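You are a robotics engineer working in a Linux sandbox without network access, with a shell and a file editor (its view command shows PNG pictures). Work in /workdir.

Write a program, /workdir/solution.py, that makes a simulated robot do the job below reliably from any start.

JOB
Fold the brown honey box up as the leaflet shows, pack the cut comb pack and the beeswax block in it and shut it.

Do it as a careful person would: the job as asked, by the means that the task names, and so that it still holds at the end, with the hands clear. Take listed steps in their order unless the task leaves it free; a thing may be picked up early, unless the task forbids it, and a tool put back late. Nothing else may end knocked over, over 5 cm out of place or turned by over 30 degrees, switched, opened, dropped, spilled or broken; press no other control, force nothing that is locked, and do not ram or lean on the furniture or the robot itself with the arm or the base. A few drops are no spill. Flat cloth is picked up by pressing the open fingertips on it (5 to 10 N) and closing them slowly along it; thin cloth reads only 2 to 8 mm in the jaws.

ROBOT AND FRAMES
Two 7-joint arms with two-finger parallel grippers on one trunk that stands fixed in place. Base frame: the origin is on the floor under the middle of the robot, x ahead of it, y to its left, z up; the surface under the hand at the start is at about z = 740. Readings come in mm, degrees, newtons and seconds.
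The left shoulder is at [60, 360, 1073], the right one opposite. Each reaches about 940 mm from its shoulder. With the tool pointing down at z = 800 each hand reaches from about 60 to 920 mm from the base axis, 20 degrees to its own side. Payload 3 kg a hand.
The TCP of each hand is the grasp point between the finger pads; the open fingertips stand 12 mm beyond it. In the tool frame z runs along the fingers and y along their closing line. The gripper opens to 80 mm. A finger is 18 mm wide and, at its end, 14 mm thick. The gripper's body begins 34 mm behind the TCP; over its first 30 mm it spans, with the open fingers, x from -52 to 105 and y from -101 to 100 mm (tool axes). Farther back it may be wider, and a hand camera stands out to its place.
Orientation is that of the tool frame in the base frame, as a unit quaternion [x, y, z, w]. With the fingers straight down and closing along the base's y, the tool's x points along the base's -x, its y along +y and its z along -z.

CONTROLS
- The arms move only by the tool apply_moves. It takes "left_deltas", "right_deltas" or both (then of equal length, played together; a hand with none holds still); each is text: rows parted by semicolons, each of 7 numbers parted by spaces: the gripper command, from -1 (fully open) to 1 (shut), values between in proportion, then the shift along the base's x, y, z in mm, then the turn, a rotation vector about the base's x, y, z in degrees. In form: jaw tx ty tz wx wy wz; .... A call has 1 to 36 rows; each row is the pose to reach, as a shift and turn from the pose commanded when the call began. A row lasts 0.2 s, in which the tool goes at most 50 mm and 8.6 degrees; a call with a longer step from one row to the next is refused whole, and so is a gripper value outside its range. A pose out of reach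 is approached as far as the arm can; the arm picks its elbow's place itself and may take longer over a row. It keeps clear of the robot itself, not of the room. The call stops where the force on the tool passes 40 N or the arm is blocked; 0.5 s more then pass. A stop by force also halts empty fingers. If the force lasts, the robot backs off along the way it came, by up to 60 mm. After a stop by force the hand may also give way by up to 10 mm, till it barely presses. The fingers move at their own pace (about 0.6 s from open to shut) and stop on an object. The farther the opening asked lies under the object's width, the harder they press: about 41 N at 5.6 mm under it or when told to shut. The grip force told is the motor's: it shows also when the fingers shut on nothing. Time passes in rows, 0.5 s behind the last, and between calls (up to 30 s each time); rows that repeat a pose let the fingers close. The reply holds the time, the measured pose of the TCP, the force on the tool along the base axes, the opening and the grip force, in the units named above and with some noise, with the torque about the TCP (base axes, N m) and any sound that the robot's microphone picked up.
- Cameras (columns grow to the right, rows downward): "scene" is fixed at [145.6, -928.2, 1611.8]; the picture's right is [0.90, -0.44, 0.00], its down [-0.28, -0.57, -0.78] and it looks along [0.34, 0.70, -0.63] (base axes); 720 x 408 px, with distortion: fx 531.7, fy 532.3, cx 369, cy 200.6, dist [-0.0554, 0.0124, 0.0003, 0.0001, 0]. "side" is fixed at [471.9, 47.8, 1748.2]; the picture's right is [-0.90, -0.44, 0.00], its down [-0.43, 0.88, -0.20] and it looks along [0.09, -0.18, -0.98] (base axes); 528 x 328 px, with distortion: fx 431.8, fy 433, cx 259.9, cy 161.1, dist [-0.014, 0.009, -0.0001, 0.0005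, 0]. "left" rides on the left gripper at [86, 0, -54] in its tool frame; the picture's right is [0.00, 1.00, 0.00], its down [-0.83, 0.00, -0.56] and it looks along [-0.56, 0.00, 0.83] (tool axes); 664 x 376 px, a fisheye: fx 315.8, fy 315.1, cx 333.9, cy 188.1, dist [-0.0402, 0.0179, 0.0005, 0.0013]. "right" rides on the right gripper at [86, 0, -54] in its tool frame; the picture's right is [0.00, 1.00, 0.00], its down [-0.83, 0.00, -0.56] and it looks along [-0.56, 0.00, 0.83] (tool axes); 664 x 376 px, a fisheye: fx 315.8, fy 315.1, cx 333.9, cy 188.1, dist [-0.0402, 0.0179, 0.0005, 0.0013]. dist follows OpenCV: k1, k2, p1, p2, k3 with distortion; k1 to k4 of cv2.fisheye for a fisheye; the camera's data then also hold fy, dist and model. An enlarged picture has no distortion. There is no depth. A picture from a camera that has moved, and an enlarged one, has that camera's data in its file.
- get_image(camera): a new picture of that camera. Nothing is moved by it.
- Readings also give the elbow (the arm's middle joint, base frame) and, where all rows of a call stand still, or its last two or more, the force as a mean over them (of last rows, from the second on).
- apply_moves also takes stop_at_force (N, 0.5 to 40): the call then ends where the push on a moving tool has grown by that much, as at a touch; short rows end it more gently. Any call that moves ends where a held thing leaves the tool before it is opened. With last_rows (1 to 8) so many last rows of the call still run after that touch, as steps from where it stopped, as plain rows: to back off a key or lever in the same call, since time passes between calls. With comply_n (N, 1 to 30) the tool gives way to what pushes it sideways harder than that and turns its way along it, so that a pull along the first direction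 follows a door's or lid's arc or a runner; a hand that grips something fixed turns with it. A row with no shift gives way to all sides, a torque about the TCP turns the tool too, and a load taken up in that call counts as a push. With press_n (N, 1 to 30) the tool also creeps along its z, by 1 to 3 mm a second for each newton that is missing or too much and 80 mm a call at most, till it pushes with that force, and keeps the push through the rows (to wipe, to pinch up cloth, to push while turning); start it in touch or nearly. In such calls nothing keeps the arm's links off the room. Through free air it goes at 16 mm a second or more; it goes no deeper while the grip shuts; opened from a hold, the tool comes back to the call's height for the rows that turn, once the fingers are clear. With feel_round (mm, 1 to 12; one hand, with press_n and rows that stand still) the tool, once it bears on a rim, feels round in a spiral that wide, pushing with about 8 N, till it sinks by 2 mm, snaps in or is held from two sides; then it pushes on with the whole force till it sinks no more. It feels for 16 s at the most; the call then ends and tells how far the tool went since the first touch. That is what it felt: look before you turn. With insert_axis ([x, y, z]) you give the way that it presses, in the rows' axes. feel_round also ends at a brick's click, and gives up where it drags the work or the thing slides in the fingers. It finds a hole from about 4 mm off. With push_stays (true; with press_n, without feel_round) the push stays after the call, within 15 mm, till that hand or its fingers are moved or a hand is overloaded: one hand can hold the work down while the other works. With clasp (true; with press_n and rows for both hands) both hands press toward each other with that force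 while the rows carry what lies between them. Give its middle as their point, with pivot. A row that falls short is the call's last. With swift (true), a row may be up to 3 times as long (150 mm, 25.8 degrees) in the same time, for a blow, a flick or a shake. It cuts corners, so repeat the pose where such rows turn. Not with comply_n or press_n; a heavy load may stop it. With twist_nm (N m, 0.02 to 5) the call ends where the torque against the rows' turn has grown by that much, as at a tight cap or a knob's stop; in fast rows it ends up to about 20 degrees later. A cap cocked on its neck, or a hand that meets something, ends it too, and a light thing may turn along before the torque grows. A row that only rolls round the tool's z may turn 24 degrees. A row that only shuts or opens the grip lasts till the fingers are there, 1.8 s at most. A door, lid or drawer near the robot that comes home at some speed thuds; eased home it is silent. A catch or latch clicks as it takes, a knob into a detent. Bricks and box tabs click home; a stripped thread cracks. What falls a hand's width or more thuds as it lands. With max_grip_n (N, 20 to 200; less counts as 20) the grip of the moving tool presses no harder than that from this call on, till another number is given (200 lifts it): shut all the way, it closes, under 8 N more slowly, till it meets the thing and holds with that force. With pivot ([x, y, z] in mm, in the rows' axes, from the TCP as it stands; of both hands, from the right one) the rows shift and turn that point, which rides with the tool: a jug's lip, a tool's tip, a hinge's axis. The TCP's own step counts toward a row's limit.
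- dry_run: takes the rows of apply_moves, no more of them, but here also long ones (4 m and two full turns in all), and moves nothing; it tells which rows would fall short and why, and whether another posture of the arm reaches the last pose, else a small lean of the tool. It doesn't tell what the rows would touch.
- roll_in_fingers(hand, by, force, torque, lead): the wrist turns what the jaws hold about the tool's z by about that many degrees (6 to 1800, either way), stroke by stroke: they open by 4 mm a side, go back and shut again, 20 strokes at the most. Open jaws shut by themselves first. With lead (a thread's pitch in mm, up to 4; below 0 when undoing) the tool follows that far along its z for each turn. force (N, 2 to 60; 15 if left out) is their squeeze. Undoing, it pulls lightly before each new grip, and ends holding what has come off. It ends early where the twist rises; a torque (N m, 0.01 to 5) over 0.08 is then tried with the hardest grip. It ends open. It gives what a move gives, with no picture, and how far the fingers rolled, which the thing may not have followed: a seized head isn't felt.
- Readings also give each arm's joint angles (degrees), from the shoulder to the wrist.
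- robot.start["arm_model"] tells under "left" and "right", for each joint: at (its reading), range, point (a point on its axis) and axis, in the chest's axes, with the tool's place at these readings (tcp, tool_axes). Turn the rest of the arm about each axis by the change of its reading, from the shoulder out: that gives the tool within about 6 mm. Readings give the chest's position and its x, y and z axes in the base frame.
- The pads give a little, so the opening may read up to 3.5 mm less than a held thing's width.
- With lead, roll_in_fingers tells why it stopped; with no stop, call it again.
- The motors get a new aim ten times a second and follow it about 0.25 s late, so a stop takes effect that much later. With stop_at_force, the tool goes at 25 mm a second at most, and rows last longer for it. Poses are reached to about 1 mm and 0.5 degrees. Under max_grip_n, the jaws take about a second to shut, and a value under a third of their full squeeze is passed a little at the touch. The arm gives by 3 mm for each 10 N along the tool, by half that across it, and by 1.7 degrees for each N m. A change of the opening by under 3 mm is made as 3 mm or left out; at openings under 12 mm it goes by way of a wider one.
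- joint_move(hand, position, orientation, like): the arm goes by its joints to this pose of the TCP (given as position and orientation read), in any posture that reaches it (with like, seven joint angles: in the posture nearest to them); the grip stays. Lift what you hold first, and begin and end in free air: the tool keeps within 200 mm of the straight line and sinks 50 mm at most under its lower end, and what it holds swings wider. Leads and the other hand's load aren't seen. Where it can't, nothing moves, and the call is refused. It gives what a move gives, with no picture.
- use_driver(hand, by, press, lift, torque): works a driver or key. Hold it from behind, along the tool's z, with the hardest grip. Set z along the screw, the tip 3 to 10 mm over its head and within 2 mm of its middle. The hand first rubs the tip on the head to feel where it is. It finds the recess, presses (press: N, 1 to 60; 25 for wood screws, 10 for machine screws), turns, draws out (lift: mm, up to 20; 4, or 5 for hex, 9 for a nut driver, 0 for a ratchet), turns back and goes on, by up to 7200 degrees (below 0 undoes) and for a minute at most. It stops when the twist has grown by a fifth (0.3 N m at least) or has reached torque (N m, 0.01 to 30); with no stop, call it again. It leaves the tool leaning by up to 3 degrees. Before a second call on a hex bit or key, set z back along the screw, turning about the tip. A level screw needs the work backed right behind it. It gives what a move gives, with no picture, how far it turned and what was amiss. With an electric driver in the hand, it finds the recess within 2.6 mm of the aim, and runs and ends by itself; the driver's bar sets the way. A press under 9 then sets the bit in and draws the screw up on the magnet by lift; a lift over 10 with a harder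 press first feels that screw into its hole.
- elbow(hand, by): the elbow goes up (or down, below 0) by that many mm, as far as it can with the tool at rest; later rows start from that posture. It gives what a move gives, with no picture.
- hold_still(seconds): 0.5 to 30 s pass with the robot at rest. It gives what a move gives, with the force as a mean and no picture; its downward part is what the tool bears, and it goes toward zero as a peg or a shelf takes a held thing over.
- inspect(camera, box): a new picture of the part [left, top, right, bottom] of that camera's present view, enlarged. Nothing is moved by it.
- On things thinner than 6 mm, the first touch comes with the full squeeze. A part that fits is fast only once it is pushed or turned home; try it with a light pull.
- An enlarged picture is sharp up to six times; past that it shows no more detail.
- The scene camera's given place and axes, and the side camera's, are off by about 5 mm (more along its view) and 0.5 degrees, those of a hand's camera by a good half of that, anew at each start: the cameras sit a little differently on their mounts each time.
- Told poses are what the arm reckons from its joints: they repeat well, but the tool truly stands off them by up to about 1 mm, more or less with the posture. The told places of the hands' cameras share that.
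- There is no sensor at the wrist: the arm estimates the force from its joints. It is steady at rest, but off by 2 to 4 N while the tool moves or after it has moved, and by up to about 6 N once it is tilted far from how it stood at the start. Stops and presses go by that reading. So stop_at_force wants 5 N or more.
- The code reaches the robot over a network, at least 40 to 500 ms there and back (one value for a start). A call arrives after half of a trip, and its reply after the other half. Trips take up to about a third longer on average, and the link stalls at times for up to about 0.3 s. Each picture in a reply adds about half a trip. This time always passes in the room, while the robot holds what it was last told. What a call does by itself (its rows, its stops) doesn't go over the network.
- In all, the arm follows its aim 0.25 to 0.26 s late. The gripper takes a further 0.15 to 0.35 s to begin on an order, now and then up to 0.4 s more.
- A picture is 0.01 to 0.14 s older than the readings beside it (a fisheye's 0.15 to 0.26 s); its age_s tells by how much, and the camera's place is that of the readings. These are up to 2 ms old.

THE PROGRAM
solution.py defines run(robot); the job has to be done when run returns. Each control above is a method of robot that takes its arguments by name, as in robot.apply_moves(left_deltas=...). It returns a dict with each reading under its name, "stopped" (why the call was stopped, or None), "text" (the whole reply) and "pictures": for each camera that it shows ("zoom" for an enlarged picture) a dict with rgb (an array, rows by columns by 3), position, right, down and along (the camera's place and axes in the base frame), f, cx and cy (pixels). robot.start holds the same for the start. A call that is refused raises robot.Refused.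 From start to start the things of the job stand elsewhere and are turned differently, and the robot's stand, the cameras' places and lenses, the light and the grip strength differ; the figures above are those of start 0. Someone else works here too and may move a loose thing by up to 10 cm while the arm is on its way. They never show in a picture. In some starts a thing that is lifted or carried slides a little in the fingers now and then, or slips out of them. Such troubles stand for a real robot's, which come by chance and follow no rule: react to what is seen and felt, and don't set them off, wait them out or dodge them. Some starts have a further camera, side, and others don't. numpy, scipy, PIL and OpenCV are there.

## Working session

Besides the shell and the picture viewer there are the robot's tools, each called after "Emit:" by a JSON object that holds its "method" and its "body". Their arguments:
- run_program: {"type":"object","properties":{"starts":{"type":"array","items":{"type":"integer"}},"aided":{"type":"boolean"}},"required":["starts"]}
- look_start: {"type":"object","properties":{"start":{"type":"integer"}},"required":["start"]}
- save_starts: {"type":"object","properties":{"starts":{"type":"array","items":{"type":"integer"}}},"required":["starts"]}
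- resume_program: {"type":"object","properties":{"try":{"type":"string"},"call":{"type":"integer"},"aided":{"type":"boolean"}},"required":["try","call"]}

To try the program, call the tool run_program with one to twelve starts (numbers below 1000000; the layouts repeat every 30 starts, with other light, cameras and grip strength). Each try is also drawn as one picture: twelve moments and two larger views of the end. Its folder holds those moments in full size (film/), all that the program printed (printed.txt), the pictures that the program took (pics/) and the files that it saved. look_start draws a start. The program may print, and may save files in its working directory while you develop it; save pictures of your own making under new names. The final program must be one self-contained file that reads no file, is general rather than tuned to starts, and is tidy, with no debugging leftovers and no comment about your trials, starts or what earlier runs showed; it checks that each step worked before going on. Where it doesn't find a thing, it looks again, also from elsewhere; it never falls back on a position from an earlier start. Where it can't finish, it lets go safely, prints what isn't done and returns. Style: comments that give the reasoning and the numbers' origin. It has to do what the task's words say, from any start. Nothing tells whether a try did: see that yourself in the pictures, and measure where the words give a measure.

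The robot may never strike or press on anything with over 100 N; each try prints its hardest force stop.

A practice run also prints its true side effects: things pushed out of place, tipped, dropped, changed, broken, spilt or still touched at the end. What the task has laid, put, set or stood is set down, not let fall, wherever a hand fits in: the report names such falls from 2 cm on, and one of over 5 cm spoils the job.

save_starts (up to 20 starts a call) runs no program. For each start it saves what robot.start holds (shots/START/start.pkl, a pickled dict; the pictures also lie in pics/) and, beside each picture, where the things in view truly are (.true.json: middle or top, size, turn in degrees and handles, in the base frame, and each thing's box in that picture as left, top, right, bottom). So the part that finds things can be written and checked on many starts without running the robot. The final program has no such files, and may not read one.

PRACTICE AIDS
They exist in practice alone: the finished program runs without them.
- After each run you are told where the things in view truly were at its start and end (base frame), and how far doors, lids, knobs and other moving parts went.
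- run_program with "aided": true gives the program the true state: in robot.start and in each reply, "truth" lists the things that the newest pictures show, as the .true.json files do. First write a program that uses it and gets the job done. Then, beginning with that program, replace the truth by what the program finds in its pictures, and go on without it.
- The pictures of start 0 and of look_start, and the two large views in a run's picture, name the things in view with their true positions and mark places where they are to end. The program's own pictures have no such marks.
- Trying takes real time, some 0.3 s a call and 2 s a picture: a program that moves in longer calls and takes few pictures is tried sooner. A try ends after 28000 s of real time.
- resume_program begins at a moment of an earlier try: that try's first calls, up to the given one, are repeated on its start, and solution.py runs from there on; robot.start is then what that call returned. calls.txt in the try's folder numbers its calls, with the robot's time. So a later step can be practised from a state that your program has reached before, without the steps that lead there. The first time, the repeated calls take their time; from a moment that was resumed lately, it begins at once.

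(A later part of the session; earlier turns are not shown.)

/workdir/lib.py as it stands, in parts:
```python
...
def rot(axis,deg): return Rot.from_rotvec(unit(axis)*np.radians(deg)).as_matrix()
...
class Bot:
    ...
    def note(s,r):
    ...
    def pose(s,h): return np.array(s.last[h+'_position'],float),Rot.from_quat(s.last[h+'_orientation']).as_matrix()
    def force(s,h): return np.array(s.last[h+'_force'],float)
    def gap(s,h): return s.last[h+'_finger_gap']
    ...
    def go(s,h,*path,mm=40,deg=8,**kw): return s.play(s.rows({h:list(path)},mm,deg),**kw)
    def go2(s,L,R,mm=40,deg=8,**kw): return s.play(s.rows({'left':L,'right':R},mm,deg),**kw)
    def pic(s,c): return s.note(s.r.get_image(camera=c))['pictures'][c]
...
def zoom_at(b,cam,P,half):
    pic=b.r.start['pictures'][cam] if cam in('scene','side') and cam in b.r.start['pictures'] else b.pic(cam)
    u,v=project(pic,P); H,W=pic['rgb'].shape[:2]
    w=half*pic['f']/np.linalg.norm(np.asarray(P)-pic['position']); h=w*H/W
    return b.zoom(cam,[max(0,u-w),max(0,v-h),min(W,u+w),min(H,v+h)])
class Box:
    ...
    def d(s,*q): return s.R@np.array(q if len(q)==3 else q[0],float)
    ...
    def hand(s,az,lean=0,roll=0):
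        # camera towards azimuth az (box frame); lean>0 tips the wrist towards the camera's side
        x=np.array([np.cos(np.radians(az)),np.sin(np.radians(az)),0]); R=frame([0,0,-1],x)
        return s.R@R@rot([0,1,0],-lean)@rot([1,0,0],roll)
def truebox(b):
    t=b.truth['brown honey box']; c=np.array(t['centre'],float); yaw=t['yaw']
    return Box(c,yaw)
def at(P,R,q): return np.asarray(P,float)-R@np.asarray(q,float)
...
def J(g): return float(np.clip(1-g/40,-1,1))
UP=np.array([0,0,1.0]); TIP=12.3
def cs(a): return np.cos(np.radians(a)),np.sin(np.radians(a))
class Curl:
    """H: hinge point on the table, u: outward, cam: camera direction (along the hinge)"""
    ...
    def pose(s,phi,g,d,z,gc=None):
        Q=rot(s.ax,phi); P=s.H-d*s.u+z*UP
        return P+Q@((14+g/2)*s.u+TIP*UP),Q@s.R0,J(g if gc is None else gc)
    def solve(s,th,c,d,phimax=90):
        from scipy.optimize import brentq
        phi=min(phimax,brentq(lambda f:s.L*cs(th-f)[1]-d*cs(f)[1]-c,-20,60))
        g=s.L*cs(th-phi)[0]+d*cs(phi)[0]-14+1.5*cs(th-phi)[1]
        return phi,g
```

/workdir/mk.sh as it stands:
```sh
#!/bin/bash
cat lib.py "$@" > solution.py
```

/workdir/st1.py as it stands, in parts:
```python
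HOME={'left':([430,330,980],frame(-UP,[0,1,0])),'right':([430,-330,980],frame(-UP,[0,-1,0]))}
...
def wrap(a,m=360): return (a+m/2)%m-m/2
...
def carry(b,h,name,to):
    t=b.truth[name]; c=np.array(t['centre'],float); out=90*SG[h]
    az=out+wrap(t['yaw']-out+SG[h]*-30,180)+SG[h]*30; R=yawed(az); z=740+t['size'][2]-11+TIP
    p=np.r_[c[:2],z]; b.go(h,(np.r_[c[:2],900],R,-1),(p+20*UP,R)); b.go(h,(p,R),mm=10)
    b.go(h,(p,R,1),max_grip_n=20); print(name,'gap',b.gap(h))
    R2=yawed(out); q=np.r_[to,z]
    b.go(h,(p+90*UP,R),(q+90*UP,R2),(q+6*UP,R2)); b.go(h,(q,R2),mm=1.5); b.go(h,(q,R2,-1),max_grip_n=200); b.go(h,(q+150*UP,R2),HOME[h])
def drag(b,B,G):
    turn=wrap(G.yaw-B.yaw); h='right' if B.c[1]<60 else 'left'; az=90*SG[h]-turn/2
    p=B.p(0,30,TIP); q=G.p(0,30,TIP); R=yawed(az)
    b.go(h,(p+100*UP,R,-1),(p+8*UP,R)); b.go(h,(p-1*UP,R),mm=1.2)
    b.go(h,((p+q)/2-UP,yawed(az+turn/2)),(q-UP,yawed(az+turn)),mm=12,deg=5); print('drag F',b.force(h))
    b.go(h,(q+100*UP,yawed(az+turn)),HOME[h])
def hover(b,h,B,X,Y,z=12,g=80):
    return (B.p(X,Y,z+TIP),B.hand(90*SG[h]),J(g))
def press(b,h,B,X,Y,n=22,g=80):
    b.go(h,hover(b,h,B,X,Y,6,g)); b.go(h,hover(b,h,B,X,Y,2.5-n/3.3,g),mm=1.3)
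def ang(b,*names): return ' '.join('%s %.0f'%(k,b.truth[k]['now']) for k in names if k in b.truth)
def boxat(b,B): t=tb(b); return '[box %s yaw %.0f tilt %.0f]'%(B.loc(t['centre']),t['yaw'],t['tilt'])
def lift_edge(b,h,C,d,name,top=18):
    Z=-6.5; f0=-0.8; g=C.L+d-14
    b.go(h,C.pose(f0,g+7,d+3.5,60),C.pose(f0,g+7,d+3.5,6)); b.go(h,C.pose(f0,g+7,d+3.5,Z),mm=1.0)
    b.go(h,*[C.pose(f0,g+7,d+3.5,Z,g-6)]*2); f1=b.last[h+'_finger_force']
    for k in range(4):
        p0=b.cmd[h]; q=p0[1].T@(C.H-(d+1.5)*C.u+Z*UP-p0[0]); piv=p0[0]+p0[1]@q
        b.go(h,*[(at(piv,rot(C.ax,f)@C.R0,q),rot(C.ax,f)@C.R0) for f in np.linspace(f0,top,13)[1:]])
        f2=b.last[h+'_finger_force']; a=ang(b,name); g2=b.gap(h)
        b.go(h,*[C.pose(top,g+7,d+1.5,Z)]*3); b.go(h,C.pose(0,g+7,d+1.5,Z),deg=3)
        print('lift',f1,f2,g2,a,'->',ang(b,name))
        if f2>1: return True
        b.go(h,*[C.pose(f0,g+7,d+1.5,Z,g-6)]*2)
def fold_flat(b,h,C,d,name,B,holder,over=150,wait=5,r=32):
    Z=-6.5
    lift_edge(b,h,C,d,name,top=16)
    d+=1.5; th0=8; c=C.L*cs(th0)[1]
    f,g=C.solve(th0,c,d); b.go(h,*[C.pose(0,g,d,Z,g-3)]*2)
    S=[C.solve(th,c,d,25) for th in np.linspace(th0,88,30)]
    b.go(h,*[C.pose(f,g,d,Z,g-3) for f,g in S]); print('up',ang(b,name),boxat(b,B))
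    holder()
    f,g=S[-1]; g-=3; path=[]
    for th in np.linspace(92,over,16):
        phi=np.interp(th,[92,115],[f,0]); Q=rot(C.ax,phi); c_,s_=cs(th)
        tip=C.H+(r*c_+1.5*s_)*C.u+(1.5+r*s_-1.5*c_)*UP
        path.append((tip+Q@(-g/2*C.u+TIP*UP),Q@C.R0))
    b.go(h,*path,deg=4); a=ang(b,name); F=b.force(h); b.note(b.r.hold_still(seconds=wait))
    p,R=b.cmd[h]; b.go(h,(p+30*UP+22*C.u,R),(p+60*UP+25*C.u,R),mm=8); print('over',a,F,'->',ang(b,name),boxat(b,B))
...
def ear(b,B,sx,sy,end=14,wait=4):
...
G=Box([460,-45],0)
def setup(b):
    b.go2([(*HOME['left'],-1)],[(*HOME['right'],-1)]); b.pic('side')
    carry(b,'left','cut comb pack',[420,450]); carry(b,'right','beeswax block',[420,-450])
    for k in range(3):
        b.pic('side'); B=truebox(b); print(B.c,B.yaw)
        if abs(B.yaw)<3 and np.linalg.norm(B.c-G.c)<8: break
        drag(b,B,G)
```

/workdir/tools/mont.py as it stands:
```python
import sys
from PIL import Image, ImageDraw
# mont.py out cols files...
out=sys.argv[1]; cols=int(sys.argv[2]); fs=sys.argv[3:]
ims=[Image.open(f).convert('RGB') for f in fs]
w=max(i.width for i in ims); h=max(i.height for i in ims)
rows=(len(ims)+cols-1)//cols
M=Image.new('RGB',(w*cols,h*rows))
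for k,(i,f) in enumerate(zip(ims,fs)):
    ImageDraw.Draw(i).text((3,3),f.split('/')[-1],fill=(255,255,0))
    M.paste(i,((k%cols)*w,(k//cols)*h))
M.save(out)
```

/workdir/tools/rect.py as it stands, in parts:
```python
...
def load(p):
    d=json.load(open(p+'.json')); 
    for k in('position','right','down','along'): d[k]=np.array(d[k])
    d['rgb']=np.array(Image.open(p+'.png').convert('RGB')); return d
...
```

View /workdir/view/rect.png

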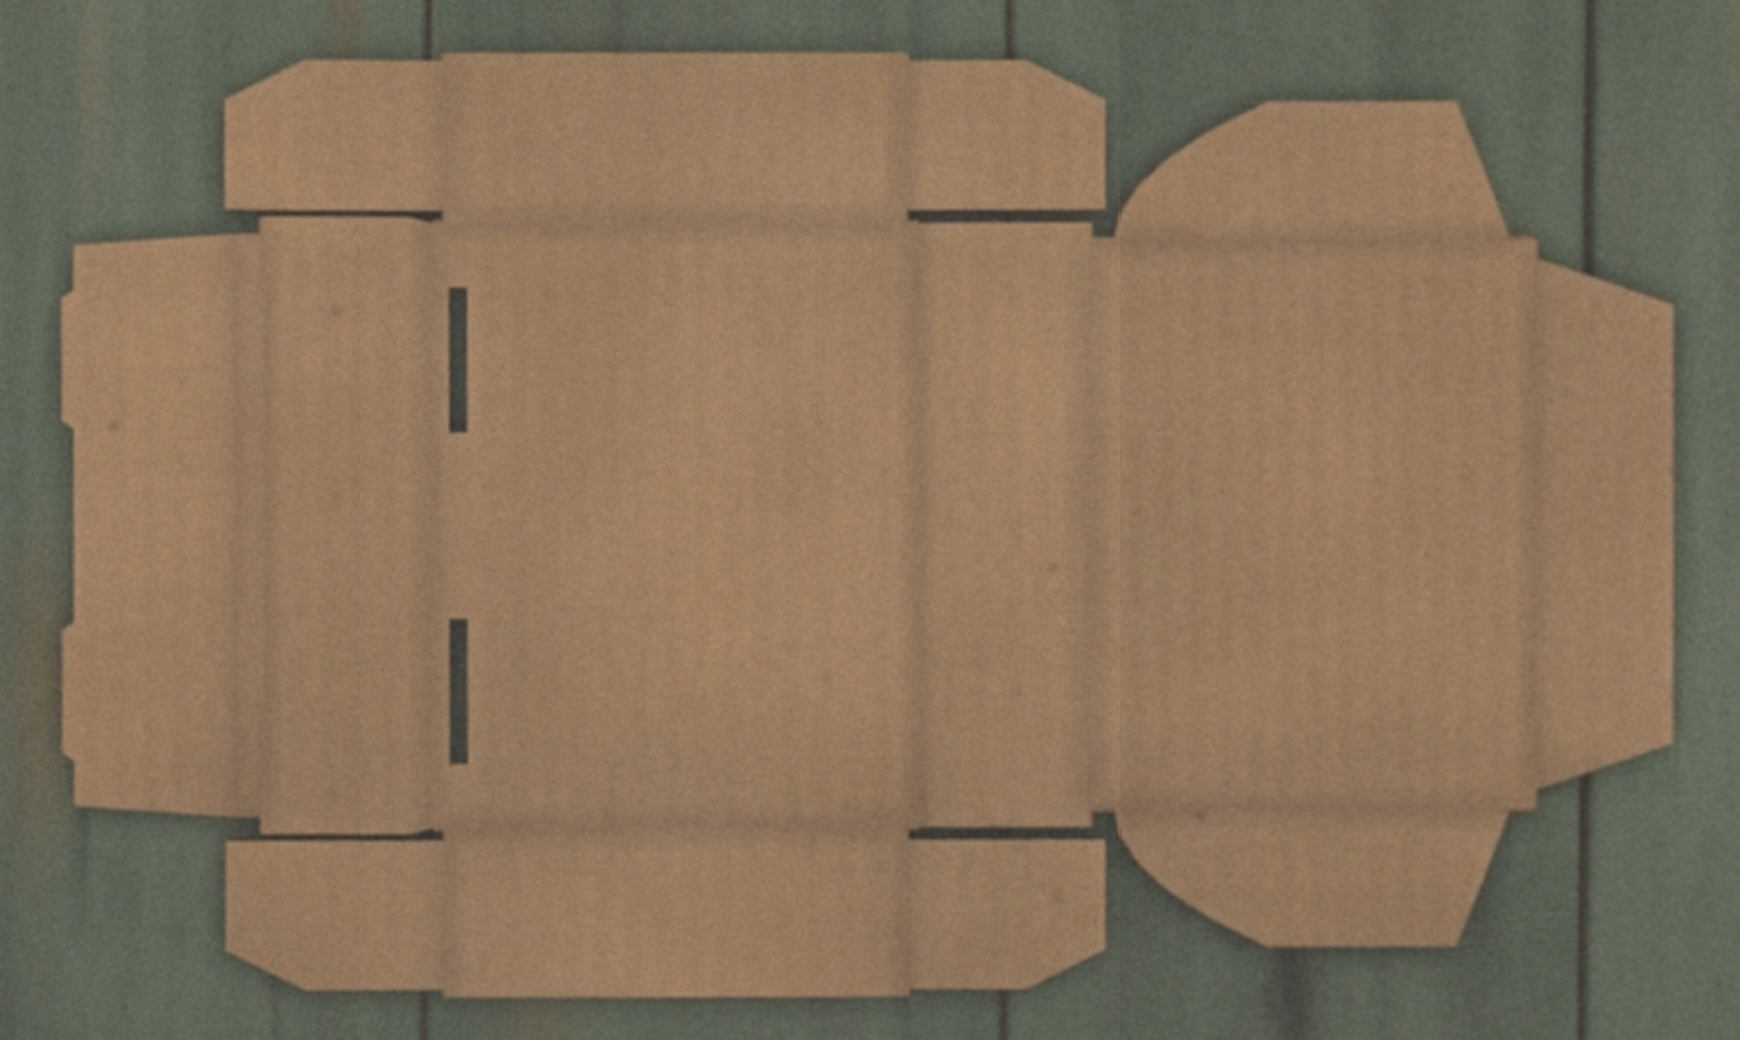

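```bash
cd /workdir; python3 tools/mont.py view/a.png 2 runs/014_start5/film/04_75s.png runs/014_start5/film/05_97s.png runs/014_start5/film/07_141s.png runs/014_start5/film/08_166s.png; python3 -c "
from PIL import Image; print(Image.open('view/a.png').size)"; ls exp; cat exp/e8.py; cat runs/013_start5/printed.txt
```

```text
(1280, 800)
e1.py
e2.py
e3.py
e4.py
e5.py
e6.py
e7.py
e8.py
e9.py
def run(robot):
    b=Bot(robot); B=truebox(b); h='right'
    b.go2([([450,400,1000],DOWN,1.0)],[([450,-350,1000],DOWN,-1)])
    b.pic('side')
    def st():
        p,R=b.pose(h); g=b.gap(h); o=B.loc(p+R@[0,-g/2,12.3]); i=B.loc(p+R@[0,g/2+14,12.3]); e=B.loc(b.truth['right side']['pivot'])[0]
        return '| o %.1f %.1f i %.1f %.1f g %.1f f %.1f F %.0f %.0f hinge %.0f th %.1f '%(o[0],o[2],i[0],i[2],g,b.last[h+'_finger_force'],b.force(h)[1],b.force(h)[2],e,b.angles()['right side'])
    d=30
    for Z in (-2,-6):
      for f0 in (-0.6,-2):
        for s in (2,4,7):
            B=truebox(b); C=Curl(B.p(76.5,0,0),B.d(1,0,0),B.d(0,-1,0),43)
            g=43+d-14
            b.go(h,C.pose(f0,g+6,d+3,25),C.pose(f0,g+6,d+3,25),C.pose(f0,g+6,d+3,5)); b.go(h,C.pose(f0,g+6,d+3,Z),mm=1.2)
            b.go(h,*[C.pose(f0,g+6,d+3,Z,g-3-s)]*2); t=st()
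            p0=b.cmd[h]; 
            q=p0[1].T@(C.H-(d+1.5)*C.u+Z*UP-p0[0]); piv=p0[0]+p0[1]@q
            P=[(at(piv,rot(C.ax,f)@C.R0,q),rot(C.ax,f)@C.R0) for f in np.linspace(f0,11,9)[1:]]
            b.go(h,*P); print(Z,f0,s,t,st())
            b.go(h,(b.cmd[h][0]+[0,0,10]+3*C.u,b.cmd[h][1]),(b.cmd[h][0]+[0,0,30]+3*C.u,b.cmd[h][1],J(g+6)))
shut out [118.    1.7   0.4] in [46.2  1.2  2.9] 57.8 11.5 F [-4.8 -3.1 18.6] [-1.  1.  1.] 0 0.1
s1 out [112.7   1.3  21.3] in [46.3  1.2  1.4] 55.3 5.5 F [ 1.6 -3.6 12.4] [-1.  1.  1.] 0 28.6
   free out [124.7  -0.1  20.5] in [30.9 -0.6 20. ] 79.8 0.0 F [ 0.2  0.7 -1.6] [-1.  0.  2.] 0 8.3
s2 60 out [100.5   1.2  32.3] in [29.9  1.3  1.8] 62.9 6.7 F [-0.6 -7.3 17.8] [-2.  2.  1.] 0 56.6
   free out [124.4  -0.4  20.6] in [30.6 -0.2 20.8] 79.8 0.0 F [-1.2 -0.2 -1.3] [-10.    2.2   1. ] 0 25.4
later out [124.1  -0.3  20. ] in [30.3  0.  20.2] 79.8 0.0 F [-1.4 -0.4 -2.4] [-10.    2.2   1. ] 0 25.4
s2 90 out [85.6  1.7 28. ] in [31.3  1.8  2.6] 46.0 3.7 F [ 0.1 -9.4 22.2] [-1.  1.  1.] 0 88.3
   free out [124.5  -0.3  20. ] in [30.7 -0.1 20.2] 79.8 0.0 F [ 0.5 -0.7 -2.3] [-32.   3.   1.] 0 43.5
s2 90 out [85.   1.1 14. ] in [31.4  1.   0.8] 41.2 0.1 F [-3.  -7.7 16.5] [-0.1  2.   1. ] 0 83.4
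   free out [124.2   0.1  20.4] in [30.2  0.  20.2] 80.0 0.1 F [-0.9 -0.3 -1. ] [-15.1   1.5   1. ] 0 44.2
s2 90 out [82.5  1.1 13.3] in [30.9  1.   0.9] 39.0 0.1 F [-3.5 -6.4 14.5] [-0.1  1.   1. ] 0 88.6
held out [82.3  1.4 13.4] in [30.7  1.4  1. ] 39.0 0.1 F [-0.9 -6.  15.5] [-0.1  1.   1. ] 0 88.6
   free out [124.2  -0.1  19.6] in [30.2 -0.3 19.8] 80.0 0.1 F [-0.8 -1.1 -2.7] [-16.1   1.2   1. ] 0 51.1
s2 90 out [82.6  1.5  9.8] in [30.7  1.3  1. ] 38.6 0.1 F [-2.7 -5.1 16.1] [1.9 1.2 1. ] 0 89.4
held out [82.3  1.9  9.9] in [30.2  1.8  1.1] 38.8 0.0 F [-1.4 -3.5 15.6] [0.9 1.1 1. ] 0 89.1
   free out [124.5   0.5  19.7] in [30.5  0.2 19.7] 80.0 0.2 F [-0.6  0.7 -2.1] [-11.1   1.    2. ] 0 51.8
s2 105 out [71.3  1.7 12. ] in [28.1  1.6  1.4] 30.5 2.4 F [ 2.  -0.9 12.4] [-5.3  2.5  1. ] 0 100.8
   free out [123.7  -0.5  19.9] in [30.  -0.7 20.4] 79.8 0.0 F [ 1.5  0.2 -2.2] [-28.6   4.    1. ] 0 55.3
s2 120 out [63.1  1.6 19.6] in [29.8  1.7  1.1] 24.1 0.1 F [ 0.  -4.4 15. ] [-5.2  1.3  1. ] 0 118.6
   free out [124.1   0.2  19.3] in [30.1 -0.1 19.7] 80.0 0.1 F [-0.2  1.4 -1.7] [-31.7   2.6   1. ] 0 64.2
later out [124.6   0.5  19.8] in [30.6  0.3 20. ] 80.0 0.0 F [ 1.2  1.9 -2.5] [-31.7   2.6   1. ] 0 64.2
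```

View /workdir/view/a.png

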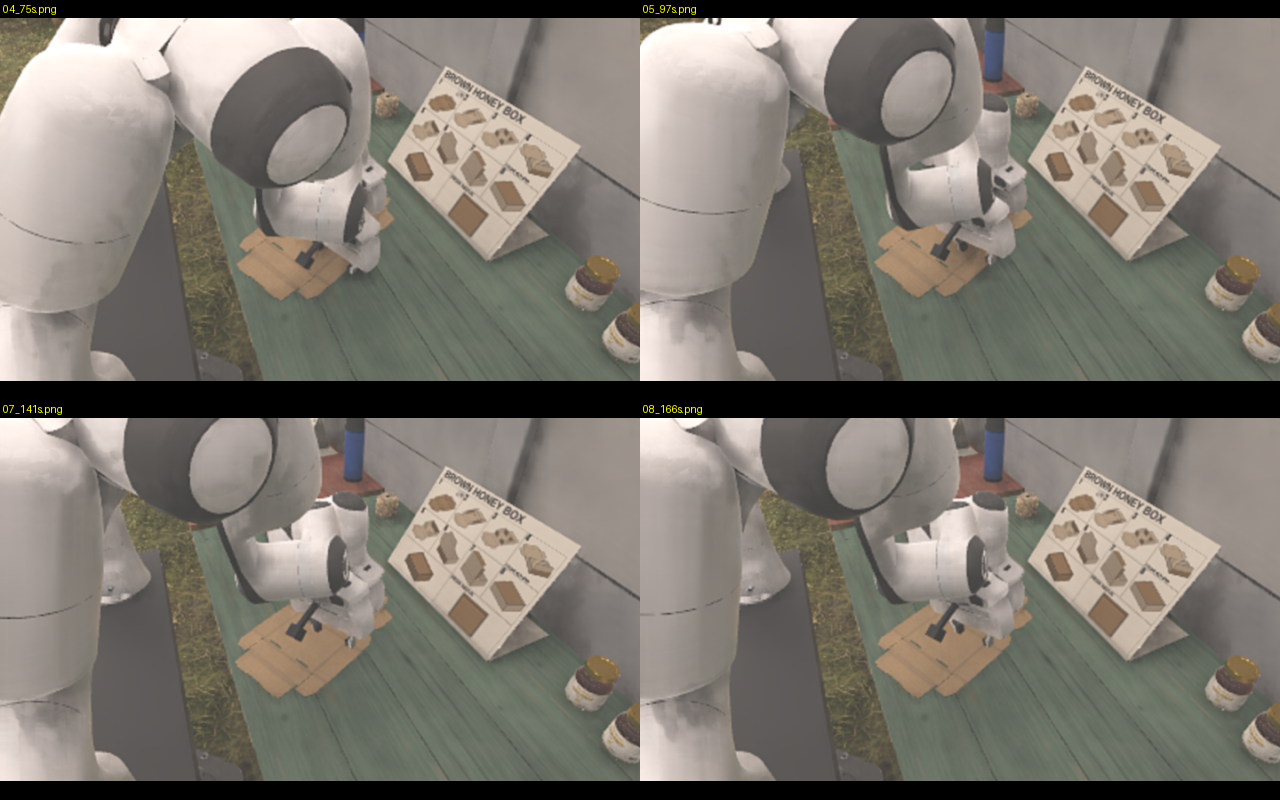

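```bash
cd /workdir; python3 -c "
import pickle
s=pickle.load(open('shots/5/start.pkl','rb'))
print([k for k in s])
for h in ('left','right'):
    m=s['arm_model'][h]
    for k,v in m.items():
        if isinstance(v,list) and isinstance(v[0],dict):
            for j in v: print(h,j)
        else: print(h,k,v)
print(s['chest position'],s['chest axes'])
for i in range(30):
    s=pickle.load(open(f'shots/{i}/start.pkl','rb')); print(s['chest position'],end=' ')
"
```

```text
['stopped', 'text', 'time_s', 'left_position', 'left_orientation', 'left_force', 'left_ft_torque', 'left_finger_gap', 'left_finger_force', 'left_joint angles', 'left_elbow', 'right_position', 'right_orientation', 'right_force', 'right_ft_torque', 'right_finger_gap', 'right_finger_force', 'right_joint angles', 'right_elbow', 'chest position', 'chest axes', 'pictures', 'arm_model']
left at [16.87, 10.88, 4.03, 110.75, -0.93, 58.4, 21.27]
left range [[-164.0, 164.0], [-99.0, 99.0], [-164.0, 164.0], [6.0, 174.0], [-164.0, 164.0], [-33.0, 179.0], [-209.0, 119.0]]
left point [[60.0, 360.0, 0.0], [60.0, 360.0, 0.0], [117.1, 342.7, 310.3], [192.7, 313.7, 294.8], [538.2, 180.4, 163.9], [538.2, 180.4, 163.9], [620.2, 148.5, 56.9]]
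left axis [[0.0, 0.0, -1.0], [0.2902, 0.957, 0.0], [-0.1806, 0.0548, -0.982], [0.3554, 0.9346, -0.0133], [-0.7937, 0.3093, 0.5239], [0.3634, 0.9316, 0.0006], [-0.0004, -0.0005, 1.0]]
left slides [False, False, False, False, False, False, False]
left tcp [620.3, 148.6, -43.1]
left tool_axes [[-1.0, 0.0008, -0.0004], [0.0008, 1.0, 0.0005], [0.0004, 0.0005, -1.0]]
right at [3.43, -8.16, 3.28, 128.72, 0.53, 59.4, 6.39]
right range [[-164.0, 164.0], [-99.0, 99.0], [-164.0, 164.0], [6.0, 174.0], [-164.0, 164.0], [-33.0, 179.0], [-209.0, 119.0]]
right point [[60.0, -360.0, 0.0], [60.0, -360.0, 0.0], [15.2, -362.7, 312.8], [96.3, -353.1, 324.5], [466.5, -310.8, 200.2], [466.5, -310.8, 200.2], [554.0, -300.9, 93.2]]
right axis [[0.0, 0.0, 1.0], [-0.0598, 0.9982, 0.0], [-0.1417, -0.0085, 0.9899], [-0.1163, 0.9932, -0.0081], [0.8556, 0.096, -0.5087], [-0.1116, 0.9938, -0.0001], [0.0005, -0.0001, -1.0]]
right slides [False, False, False, False, False, False, False]
right tcp [554.0, -301.0, -6.8]
right tool_axes [[-1.0, -0.0003, -0.0005], [-0.0003, 1.0, -0.0001], [0.0005, -0.0001, -1.0]]
[0.1, -0.1, 1072.9] [[1.0, 0.0, 0.0], [0.0, 1.0, 0.0], [0.0, 0.0, 1.0]]
[0.2, -0.1, 1073.0] [0.1, 0.1, 1073.1] [0.1, 0.1, 1073.0] [0.1, 0.1, 1072.9] [0.1, -0.0, 1073.1] [0.1, -0.1, 1072.9] [0.0, -0.1, 1072.9] [0.0, -0.1, 1072.9] [-0.2, 0.0, 1072.9] [0.0, 0.0, 1072.8] [0.2, -0.0, 1073.0] [-0.0, -0.1, 1072.8] [-0.0, -0.0, 1072.8] [-0.2, 0.1, 1073.0] [-0.0, -0.1, 1073.0] [-0.2, -0.0, 1073.0] [0.1, -0.1, 1073.0] [0.1, -0.3, 1073.1] [-0.0, -0.2, 1072.9] [0.0, -0.0, 1072.9] [0.0, 0.0, 1072.8] [-0.1, -0.1, 1073.0] [-0.1, 0.0, 1072.9] [0.1, 0.1, 1072.9] [-0.1, -0.1, 1072.7] [-0.1, 0.1, 1072.9] [-0.1, -0.1, 1073.0] [-0.1, -0.0, 1073.0] [-0.1, 0.1, 1073.0] [-0.1, 0.1, 1073.1] 
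```

```bash
cd /workdir; python3 - <<'E'
s=open('st1.py').read()
i=s.index('def drag'); j=s.index('def hover')
s=s[:i]+s[j:]
i=s.index('def fold_flat'); 
s=s[:i]+'''def curl_up(b,h,C,d,name,top=88):
    Z=-6.5
    lift_edge(b,h,C,d,name,top=16)
    d+=1.5; th0=8; c=C.L*cs(th0)[1]
    f,g=C.solve(th0,c,d); b.go(h,*[C.pose(0,g,d,Z,g-3)]*2)
    S=[C.solve(th,c,d,25) for th in np.linspace(th0,top,30)]
    b.go(h,*[C.pose(f,g,d,Z,g-3) for f,g in S]); print('up',ang(b,name))
    return S[-1]
def let_go(b,h,C):
    p,R=b.cmd[h]; b.go(h,(p+20*C.u,R,-1),(p+20*C.u+30*UP,R),(p+20*C.u+70*UP,C.R0),mm=6)
def overbend(b,h,C,name,B,over=150,wait=5,r=32,g=44):
    path=[]
    def P(th,dz=0):
        c_,s_=cs(th); tip=C.H+(r*c_+1.5*s_)*C.u+(1.5+r*s_-1.5*c_+dz)*UP
        return (tip-g/2*C.u+TIP*UP,C.R0,J(g))
    p=C.H+(48-40)*C.u+(12+TIP)*UP
    b.go(h,(p+70*UP,C.R0,-1),(p,C.R0),mm=20)
    b.go(h,(C.H+(2-40)*C.u+(r-5+TIP)*UP,C.R0),mm=8)
    g=80
    b.go(h,*[P(th) for th in np.linspace(92,over,16)],deg=4); a=ang(b,name); F=b.force(h); b.note(b.r.hold_still(seconds=wait))
    p,R=b.cmd[h]; b.go(h,(p+30*UP+22*C.u,R),(p+60*UP+25*C.u,R),mm=8); print('over',a,F,'->',ang(b,name),boxat(b,B))
def sideC(B,sx,cam=-1): return Curl(B.p(sx*76.5,0,0),B.d(sx,0,0),B.d(0,cam,0),43)
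def sname(sx): return ('right' if sx>0 else 'left')+' side'
def shift(b,B,G,sx,cam=-1):
    h='right'; p=B.p(sx*84,0,10+TIP); R=B.hand(90*cam); turn=wrap(G.yaw-B.yaw)
    b.go(h,(p+70*UP,R,-1),(p,R),mm=20); p=B.p(sx*76.5,0,10+TIP); b.go(h,(p,R,1),(p,R,1),max_grip_n=25); print('grip',b.gap(h),ang(b,sname(sx)),boxat(b,B))
    path=[]
    for t in np.linspace(0,1,int(abs(turn)/5+np.linalg.norm(G.c-B.c)/25)+2)[1:]:
        M=Box(B.c*(1-t)+G.c*t,B.yaw+t*turn); path.append((M.p(sx*76.5,0,10+TIP),M.hand(90*cam)))
    b.go(h,*path); print('moved',b.force(h),boxat(b,G))
    p,R=b.cmd[h]; b.go(h,(p,R,-1),(p,R,-1),max_grip_n=200); b.go(h,(p+70*UP,R)); print('free',ang(b,sname(sx)),boxat(b,G))
'''+s[s.index('def ear'):s.index('def setup')]+'''def setup(b):
    b.go2([(*HOME['left'],-1)],[(*HOME['right'],-1)]); b.pic('side')
    carry(b,'left','cut comb pack',[420,450]); carry(b,'right','beeswax block',[420,-450])
    b.pic('side'); B=truebox(b); C=sideC(B,1); curl_up(b,'right',C,44,'right side'); let_go(b,'right',C)
    shift(b,truebox(b),G,1)
'''
open('st1.py','w').write(s)
E
cat > exp/e10.py <<'E'
def run(robot):
    b=Bot(robot); setup(b)
    B=truebox(b); b.go('left',hover(b,'left',B,0,140,60)); press(b,'left',B,0,140)
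    overbend(b,'right',sideC(B,1),'right side',B)
    C=sideC(B,-1); curl_up(b,'right',C,44,'left side'); let_go(b,'right',C); overbend(b,'right',C,'left side',B)
    B=truebox(b)
    for sx in (1,-1): ear(b,B,sx,-1)
    b.go('left',hover(b,'left',B,0,140,70))
    b.go('right',hover(b,'right',B,0,-132,70)); press(b,'right',B,0,-132)
    for sx in (1,-1): ear(b,B,sx,1)
    b.go2([HOME['left']],[hover(b,'right',B,0,-132,70)]); b.go('right',HOME['right'])
    zoom_at(b,'scene',B.p(0,30,20),200)
E
./mk.sh st1.py exp/e10.py
```

```text
(no output)
```

Emit:
{"method": "run_program", "body": {"starts": [5], "aided": true}}

```text
start 5: the program ran to its end; ended at 275 s after 109 calls; force stops 4, the hardest at 44 N; side effects: none; picture: runs/015_start5/film.png
truly, at the start (base frame, mm): brown honey box middle [481.0, -61.0, 741.0], turned -90.0 degrees; cut comb pack middle [527.0, 220.0, 750.0], turned -14.0 degrees; brown honey box inside top [483.0, -61.0, 743.0], turned -90.0 degrees; beeswax block middle [529.0, -324.0, 748.0], turned 92.0 degrees; brown honey box left lid wing middle [645.0, 28.0, 741.0], turned to 0.0 degrees (shut 90.0, open 0.0); brown honey box left back ear middle [563.0, 38.0, 741.0], turned to 0.0 degrees (shut 90.0, open 0.0); brown honey box left side middle [481.0, 37.0, 741.0], turned to 0.0 degrees (shut 90.0, open 0.0); brown honey box right back ear middle [565.0, -158.0, 741.0], turned to 0.0 degrees (shut 90.0, open 0.0); brown honey box lid middle [643.0, -60.0, 741.0], turned to -0.0 degrees (shut 90.0, open 0.0); brown honey box back wall middle [565.0, -60.0, 741.0], turned to -0.0 degrees (shut 90.0, open 0.0); brown honey box right side middle [482.0, -159.0, 741.0], turned to 0.0 degrees (shut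 90.0, open 0.0); brown honey box lid flap middle [716.0, -59.0, 741.0], turned to 0.0 degrees (shut 90.0, open 0.0); brown honey box right lid wing middle [646.0, -148.0, 741.0], turned to 0.0 degrees (shut 90.0, open 0.0); leaflet middle [885.0, -42.0, 873.0], turned -87.0 degrees; brown honey box left front ear middle [395.0, 36.0, 741.0], turned to -0.0 degrees (shut 90.0, open 0.0); brown honey box right front ear middle [397.0, -160.0, 741.0], turned to -0.0 degrees (shut 90.0, open 0.0)
truly, at the end (base frame, mm): brown honey box middle [484.0, -57.0, 742.0], turned -90.0 degrees; cut comb pack middle [420.0, 450.0, 750.0], turned -90.0 degrees; brown honey box inside top [485.0, -57.0, 743.0], turned -90.0 degrees; beeswax block middle [619.0, -287.0, 748.0], turned 84.0 degrees
truly, parts that move: brown honey box left lid wing turns from 90 (shut) to 0 (open) degrees: 0 at the start, 0 to 0 on the way, -0 at the end; brown honey box left back ear turns from 90 (shut) to 0 (open) degrees: 0 at the start, 0 to 0.4 on the way, 0.4 at the end; brown honey box left side turns from 90 (shut) to 0 (open) degrees: 0 at the start, 0 to 0.3 on the way, 0.3 at the end; brown honey box right back ear turns from 90 (shut) to 0 (open) degrees: 0 at the start, 0 to 0.5 on the way, 0.5 at the end; brown honey box lid turns from 90 (shut) to 0 (open) degrees: -0 at the start, -0.2 to -0 on the way, -0 at the end; brown honey box back wall turns from 90 (shut) to 0 (open) degrees: -0 at the start, -0 to 0.2 on the way, 0 at the end; brown honey box right side turns from 90 (shut) to 0 (open) degrees: 0 at the start, 0 to 1.4 on the way, 0.4 at the end; brown honey box lid flap turns from 90 (shut) to 0 (open) degrees: 0 at the start, 0 to 0 on the way, 0 at the end
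cut comb pack gap 55.4
beeswax block gap 0.0
  STOP: row 1 (right hand): the force on the tool passed its limit 
lift 0.1 0.0 66.8 right side 1 -> right side 1
lift 0.1 0.0 67.3 right side 1 -> right side 1
lift 0.1 0.0 67.1 right side 1 -> right side 1
lift 0.1 0.7 67.1 right side 1 -> right side 1
up right side 0
  STOP: row 3 (right hand): the force on the tool passed its limit 
grip 0.0 right side 0 [box [ 1. -0.  2.] yaw -90 tilt 0]
moved [-0.9 -1.6 -1.2] [box [ 24. -12.   2.] yaw -90 tilt 0]
free right side 0 [box [ 24. -12.   2.] yaw -90 tilt 0]
  STOP: row 2 (left hand): the force on the tool passed its limit a
  STOP: row 2 (left hand): the force on the tool passed its limit a
over right side 0 [-0.1  0.8  0.9] -> right side 0 [box [0. 0. 2.] yaw -90 tilt 0]
lift 0.0 0.0 66.9 left side 0 -> left side 0
lift 0.0 0.0 66.9 left side 0 -> left side 0
lift 0.0 0.0 66.9 left side 0 -> left side 0
lift 0.0 0.0 66.9 left side 0 -> left side 0
up left side 0
over left side 0 [-0.9  2.9 -2.6] -> left side 0 [box [0. 0. 2.] yaw -90 tilt 0]
ear right front ear 0 ('right front ear 0 right side 0', 13.9, 0.1) -> right front ear 0 right side 0 [box [0. 0. 2.] yaw -90 tilt 0]
ear left front ear 0 ('left front ear 0 left side 0', 14.1, 0.1) -> left front ear 0 left side 0 [box [0. 0. 2.] yaw -90 tilt 0]
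ear right back ear 0 ('right back ear 0 right side 0', 14.0, 0.0) -> right back ear 0 right side 0 [box [0. 0. 2.] yaw -90 tilt 0]
ear left back ear 0 ('left back ear 0 left side 0', 13.9, 0.0) -> left back ear 0 left side 0 [box [0. 0. 2.] yaw -90 tilt 0]
```

```bash
cd /workdir; sed -n 14,36p runs/015_start5/calls.txt; cat exp/e7.py | head -30; head -30 runs/012_start5/printed.txt | cut -c1-220;  head -30 runs/011_start5/printed.txt | cut -c1-220
```

```text
14 27.2 s apply_moves
15 28.6 s apply_moves
16 30.9 s apply_moves
17 31.0 s get_image
18 34.5 s apply_moves
19 37.8 s apply_moves
20 38.8 s apply_moves
21 41.9 s apply_moves
22 43.1 s apply_moves
23 45.0 s apply_moves
24 46.6 s apply_moves
25 49.6 s apply_moves
26 52.1 s apply_moves
27 53.9 s apply_moves
28 55.5 s apply_moves
29 58.5 s apply_moves
30 61.0 s apply_moves
31 62.9 s apply_moves
32 63.9 s apply_moves
33 66.9 s apply_moves
34 69.2 s apply_moves
35 71.1 s apply_moves
36 72.1 s apply_moves
def run(robot):
    b=Bot(robot); B=truebox(b); h='right'
    b.go2([([450,400,1000],DOWN,1.0)],[([450,-350,1000],DOWN,-1)])
    b.pic('side')
    C=Curl(B.p(76.5,0,0),B.d(1,0,0),B.d(0,-1,0),42.7)
    def show(tag):
        p,R=b.pose(h); g=b.gap(h); t=b.truth['brown honey box']
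        print(tag,'out',B.loc(p+R@[0,-g/2,12.3]),'in',B.loc(p+R@[0,g/2+14,12.3]),g,b.last[h+'_finger_force'],'F',b.force(h),B.loc(t['centre']),t['tilt'],b.angles()['right side'])
    d=30; Z=-6.5; f0=-0.8; g=59
    b.go(h,C.pose(f0,g+6,d+3,25),C.pose(f0,g+6,d+3,25),C.pose(f0,g+6,d+3,5)); b.go(h,C.pose(f0,g+6,d+3,Z),mm=1.0)
    b.go(h,*[C.pose(f0,g+6,d+3,Z,g-6)]*2); show('shut')
    p0=b.cmd[h]; q=p0[1].T@(C.H-(d+1.5)*C.u+Z*UP-p0[0]); piv=p0[0]+p0[1]@q
    b.go(h,*[(at(piv,rot(C.ax,f)@C.R0,q),rot(C.ax,f)@C.R0) for f in np.linspace(f0,18,13)[1:]]); show('s1')
    def release():
        b.go(h,(b.cmd[h][0]+[0,0,8],b.cmd[h][1]))
        b.go(h,(b.cmd[h][0]+[0,0,4],b.cmd[h][1],-1),(b.cmd[h][0]+[0,0,4],b.cmd[h][1],-1),C.pose(0,80,d,20)); show('   free')
    d=46
    release()
    for top,wait in ((60,0),(90,0),(90,0),(90,10),(90,30),(105,0),(120,0)):
        B=truebox(b); C=Curl(B.p(76.5,0,0),B.d(1,0,0),B.d(0,-1,0),42.7)
        th0=b.angles()['right side']; 
        b.go(h,C.pose(0,80,d,5)); b.go(h,C.pose(0,80,d,Z),mm=1.0)
        f,g=C.solve(th0,42.7*cs(th0)[1],d); c=42.7*cs(th0)[1]
        for k in range(1,5): b.go(h,C.pose(0,80+(g-80)*k/4,d,5,80+(g-80)*k/4-2)) if g<70 else None
        b.go(h,C.pose(0,g,d,Z,g-3),mm=1.5)
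        if top<=90: S=[C.solve(th,c,d,25) for th in np.linspace(th0,top,20)]
        else: S=[(f,(d*cs(f)[0]-14+1.5)) for f in np.linspace(0,top-90,20)]
        b.go(h,*[C.pose(f,g,d,Z,g-3) for f,g in S]); show('s2 %d'%top)
        if wait: b.note(robot.hold_still(seconds=wait)); show('held')
        if top==120: zoom_at(b,'right',B.p(70,0,20),60); b.pic('side')
-2 -0.6 2 | o 117.6 1.3 i 47.8 3.0 g 55.9 f 3.1 F -2 10 hinge 75 th 0.5  | o 115.0 14.5 i 47.9 2.0 g 54.2 f 0.1 F 0 4 hinge 75 th 0.5 
-2 -0.6 4 | o 116.7 1.6 i 47.5 2.9 g 55.2 f 7.9 F -2 10 hinge 74 th 0.9  | o 113.7 14.5 i 48.3 2.4 g 52.5 f 0.4 F 1 3 hinge 75 th 0.1 
-2 -0.6 7 | o 115.1 1.4 i 51.1 2.8 g 50.0 f 1.7 F -2 10 hinge 73 th 0.3  | o 112.4 13.6 i 50.9 2.3 g 48.6 f 0.0 F -1 4 hinge 72 th 1.0 
  STOP: row 2 (right hand): the force on the tool passed its limit 
-2 -2 2 | o 116.1 0.6 i 48.1 3.4 g 54.1 f 0.1 F -0 -1 hinge 72 th 0.5  | o 113.3 17.1 i 46.4 4.1 g 54.2 f 0.0 F 0 -2 hinge 72 th 0.5 
-2 -2 4 | o 115.8 0.4 i 48.0 3.1 g 53.9 f 4.5 F -0 10 hinge 73 th 0.2  | o 113.4 13.9 i 48.7 2.4 g 51.7 f 0.1 F -1 5 hinge 74 th 0.4 
-2 -2 7 | o 113.9 0.4 i 49.2 3.0 g 50.7 f 3.4 F -2 11 hinge 71 th 0.5  | o 111.7 13.5 i 49.9 2.4 g 48.8 f 0.0 F -1 4 hinge 72 th 1.1 
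-6 -0.6 2 | o 117.8 0.4 i 45.2 2.9 g 58.6 f 10.8 F -2 18 hinge 76 th 0.9  | o 116.1 13.1 i 45.7 1.1 g 57.4 f 8.4 F -3 12 hinge 75 th 18.0 
-6 -0.6 4 | o 116.7 0.9 i 47.0 3.2 g 55.7 f 8.3 F -3 18 hinge 74 th 3.5  | o 114.9 12.7 i 47.3 1.3 g 54.6 f 6.6 F -6 13 hinge 74 th 19.9 
-6 -0.6 7 | o 116.2 0.7 i 47.7 2.9 g 54.6 f 12.3 F -1 17 hinge 74 th 4.1  | o 114.4 12.7 i 48.0 1.5 g 53.4 f 9.9 F -7 12 hinge 74 th 20.6 
  STOP: row 1 (right hand): the force on the tool passed its limit 
-6 -2 2 | o 115.2 0.5 i 47.4 3.5 g 53.9 f 0.1 F 0 -0 hinge 73 th 5.1  | o 112.0 16.7 i 45.2 3.9 g 54.0 f 0.1 F -1 -4 hinge 72 th 5.1 
-6 -2 4 | o 115.9 0.3 i 48.6 3.0 g 53.4 f 2.9 F -2 19 hinge 74 th 6.0  | o 114.4 13.0 i 48.7 1.4 g 52.7 f 1.6 F -4 12 hinge 74 th 20.3 
  STOP: row 1 (right hand): the force on the tool passed its limit 
-6 -2 7 | o 113.6 0.9 i 50.2 3.7 g 49.4 f 0.3 F -1 -1 hinge 71 th 7.2  | o 110.6 16.3 i 48.4 4.1 g 49.4 f 0.1 F -1 -2 hinge 70 th 7.0 
down out [122.    0.5   0.4] in [28.3 -0.2  3. ] 79.8 0.0 F [-6.7 -4.3 16.1] [0. 1. 1.] 0 0.0
shut out [118.9   1.4   0.3] in [29.2  1.2  3. ] 75.8 7.2 F [-7.  -5.  17.3] [0. 2. 1.] 0 -0.0
s1 out [111.9   1.6  22.8] in [28.9  1.5  1.5] 71.7 0.0 F [-1.1 -3.7  8.3] [-1.  2.  1.] 0 0.0
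 unpress out [111.2  -0.   25.6] in [30.4 -0.1  3.5] 69.8 0.1 F [-0.1 -0.2 -2.3] [-1.  2.  1.] 0 0.0
   free out [122.8  -0.4  20.6] in [29.  -0.8 20.1] 79.8 0.0 F [-1.3 -0.4 -0.8] [-1.  2.  1.] 0 0.0
s2 60 out [98.5  1.1 32.2] in [29.7  0.7  1.6] 61.3 0.1 F [-2.6 -4.2 11.7] [0. 3. 1.] 0 0.1
 unpress out [99.6  0.2 35.7] in [29.6 -0.1  3.5] 63.0 0.0 F [ 1.1 -0.7 -1.4] [0. 2. 1.] 0 0.1
   free out [122.4   0.6  20.2] in [28.4  0.8 20.4] 80.0 0.0 F [-1.4  0.5 -2.8] [0. 2. 1.] 0 0.1
s2 90 out [84.2  1.1 26. ] in [30.   1.2  1.4] 45.6 0.1 F [-0.8 -5.5 13.2] [0. 3. 1.] 0 0.3
held out [84.   1.4 25.9] in [29.6  1.5  1.3] 45.8 0.0 F [-0.5 -4.8 13. ] [0. 3. 1.] 0 0.3
 unpress out [85.1 -0.1 29.6] in [29.   0.1  3.4] 47.9 0.1 F [ 0.1 -0.5 -1.9] [0. 3. 1.] 0 0.3
   free out [121.9   0.1  20.3] in [28.1 -0.1 20.3] 79.8 0.1 F [ 0.   0.1 -3.3] [0. 3. 1.] 0 0.3
s2 90 out [83.3  1.4 25.5] in [30.1  1.4  1.3] 44.5 0.1 F [-1.7 -6.2 12.2] [1. 4. 1.] 0 0.1
held out [83.4  1.4 25.6] in [29.8  1.4  1.4] 44.8 0.0 F [-0.6 -4.6 11.7] [1. 4. 1.] 0 0.1
 unpress out [84.4  0.1 28.9] in [29.3 -0.1  3.3] 46.8 0.0 F [ 0.3 -1.1 -1.7] [0. 4. 2.] 0 0.1
   free out [121.7   0.4  20.1] in [27.9 -0.  19.9] 79.8 0.1 F [-0.9 -1.1 -2.6] [0. 4. 2.] 0 0.1
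s2 110 out [71.5  1.  19.7] in [30.6  1.1  1.1] 30.9 0.0 F [ 0.  -7.2 16.6] [1. 5. 1.] 0 0.1
 unpress out [72.1 -0.  23. ] in [29.  -0.1  3. ] 33.5 0.1 F [ 1.9 -1.9 -0.9] [0. 4. 1.] 0 0.1
   free out [122.1  -0.6  20.2] in [28.1 -0.8 20.2] 80.0 0.1 F [-0.3  1.8 -2.5] [-3.  5.  1.] 0 0.1
  STOP: row 13 (right hand): the force on the tool passed
s2 120 out [65.5  1.9 19.3] in [27.6  2.1  2.4] 27.5 0.1 F [ 0.5 -1.6  3.5] [-4.  6.  1.] 0 1.4
 unpress out [64.3  1.8 24.8] in [29.3  2.   8.8] 24.5 0.2 F [ 2.5 -1.5 -2.6] [-4.  6.  2.] 0 1.4
   free out [123.5  -0.5  18.5] in [29.5 -0.5 18.3] 80.0 0.1 F [-1.6  0.5 -0.6] [-4.  6.  2.] 0 1.4
later out [123.4  -0.6  18.3] in [29.4 -0.6 17.9] 80.0 0.0 F [ 0.1  0.8 -0.6] [-4.  6.  2.] 0 1.4
```

```bash
cd /workdir; python3 - <<'E'
s=open('st1.py').read()
i=s.index('def lift_edge'); j=s.index('def curl_up')
s=s[:i]+'''def roll_of(b,h,C): return np.degrees(np.arcsin(abs((b.pose(h)[1][:,1])@C.u)*0+(b.pose(h)[1][:,1]@UP)*np.sign(b.pose(h)[1][:,1]@C.u)))
def lift_edge(b,h,C,d,name,top=17,Z=-8):
    g=C.L+d-14; G0=g+7; D=d+3.5
    want=-np.degrees(2.1/(G0+2)); f0=want+1.7*23*(G0/2+4)/1000
    b.go(h,C.pose(f0,G0,D,60),C.pose(f0,G0,D,7)); b.go(h,C.pose(f0,G0,D,Z),mm=1.0)
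    for k in range(4):
        r0=roll_of(b,h,C)
        if abs(r0-want)>0.2: f0+=want-r0; b.go(h,*[C.pose(f0,G0,D,Z)]*2)
        r1=roll_of(b,h,C); F0=b.force(h)[2]
        r=b.go(h,*[C.pose(f0,G0,D,Z,g-8)]*2); f1=b.last[h+'_finger_force']; g1=b.gap(h)
        p0=b.cmd[h]; q=p0[1].T@(C.H-(d+1.5)*C.u+Z*UP-p0[0]); piv=p0[0]+p0[1]@q
        b.go(h,*[(at(piv-min(1,(f-f0)/6)*1.5*UP,rot(C.ax,f)@C.R0,q),rot(C.ax,f)@C.R0) for f in np.linspace(f0,top,13)[1:]])
        f2=b.last[h+'_finger_force']; a=ang(b,name); g2=b.gap(h); F2=b.force(h)[2]
        b.go(h,C.pose(top,g-8,d-2,0)); b.go(h,*[C.pose(top,G0,D,5)]*2,C.pose(0,G0,D,6),deg=4)
        print('lift roll %.1f %.1f (%.1f) N %.0f f %.1f g %.1f | N %.0f f %.1f g %.1f'%(r0,r1,want,F0,f1,g1-g,F2,f2,g2-g),a,'->',ang(b,name))
        if f2>1: return True
        b.go(h,C.pose(f0,G0,D,Z),mm=1.0)
    raise Exception('no lift')
'''+s[j:]
s=s.replace("lift_edge(b,h,C,d,name,top=16)\n    d+=1.5; th0=8; c=C.L*cs(th0)[1]\n    f,g=C.solve(th0,c,d); b.go(h,*[C.pose(0,g,d,Z,g-3)]*2)",
"lift_edge(b,h,C,d0,name)\n    th0=8; c=C.L*cs(th0)[1]; f,g=C.solve(th0,c,d)\n    b.go(h,*[C.pose(0.5,80,d+(80-g)/2,6)]*2); b.go(h,C.pose(0.5,80,d+(80-g)/2,Z),mm=1.2); b.go(h,*[C.pose(0.5,80,d+(80-g)/2,Z,g-3)]*2)")
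s=s.replace("def curl_up(b,h,C,d,name,top=88):","def curl_up(b,h,C,d,name,top=88,d0=30):")
s=s.replace("    t=b.truth[name]; c=np.array(t['centre'],float); out","    for k in range(2):\n      t=b.truth[name]; c=np.array(t['centre'],float); b.go(h,(np.r_[c[:2],900],b.cmd[h][1],-1)); b.pic(h)\n    t=b.truth[name]; c=np.array(t['centre'],float); out")
open('st1.py','w').write(s)
E
./mk.sh st1.py exp/e10.py
```

```text
(no output)
```

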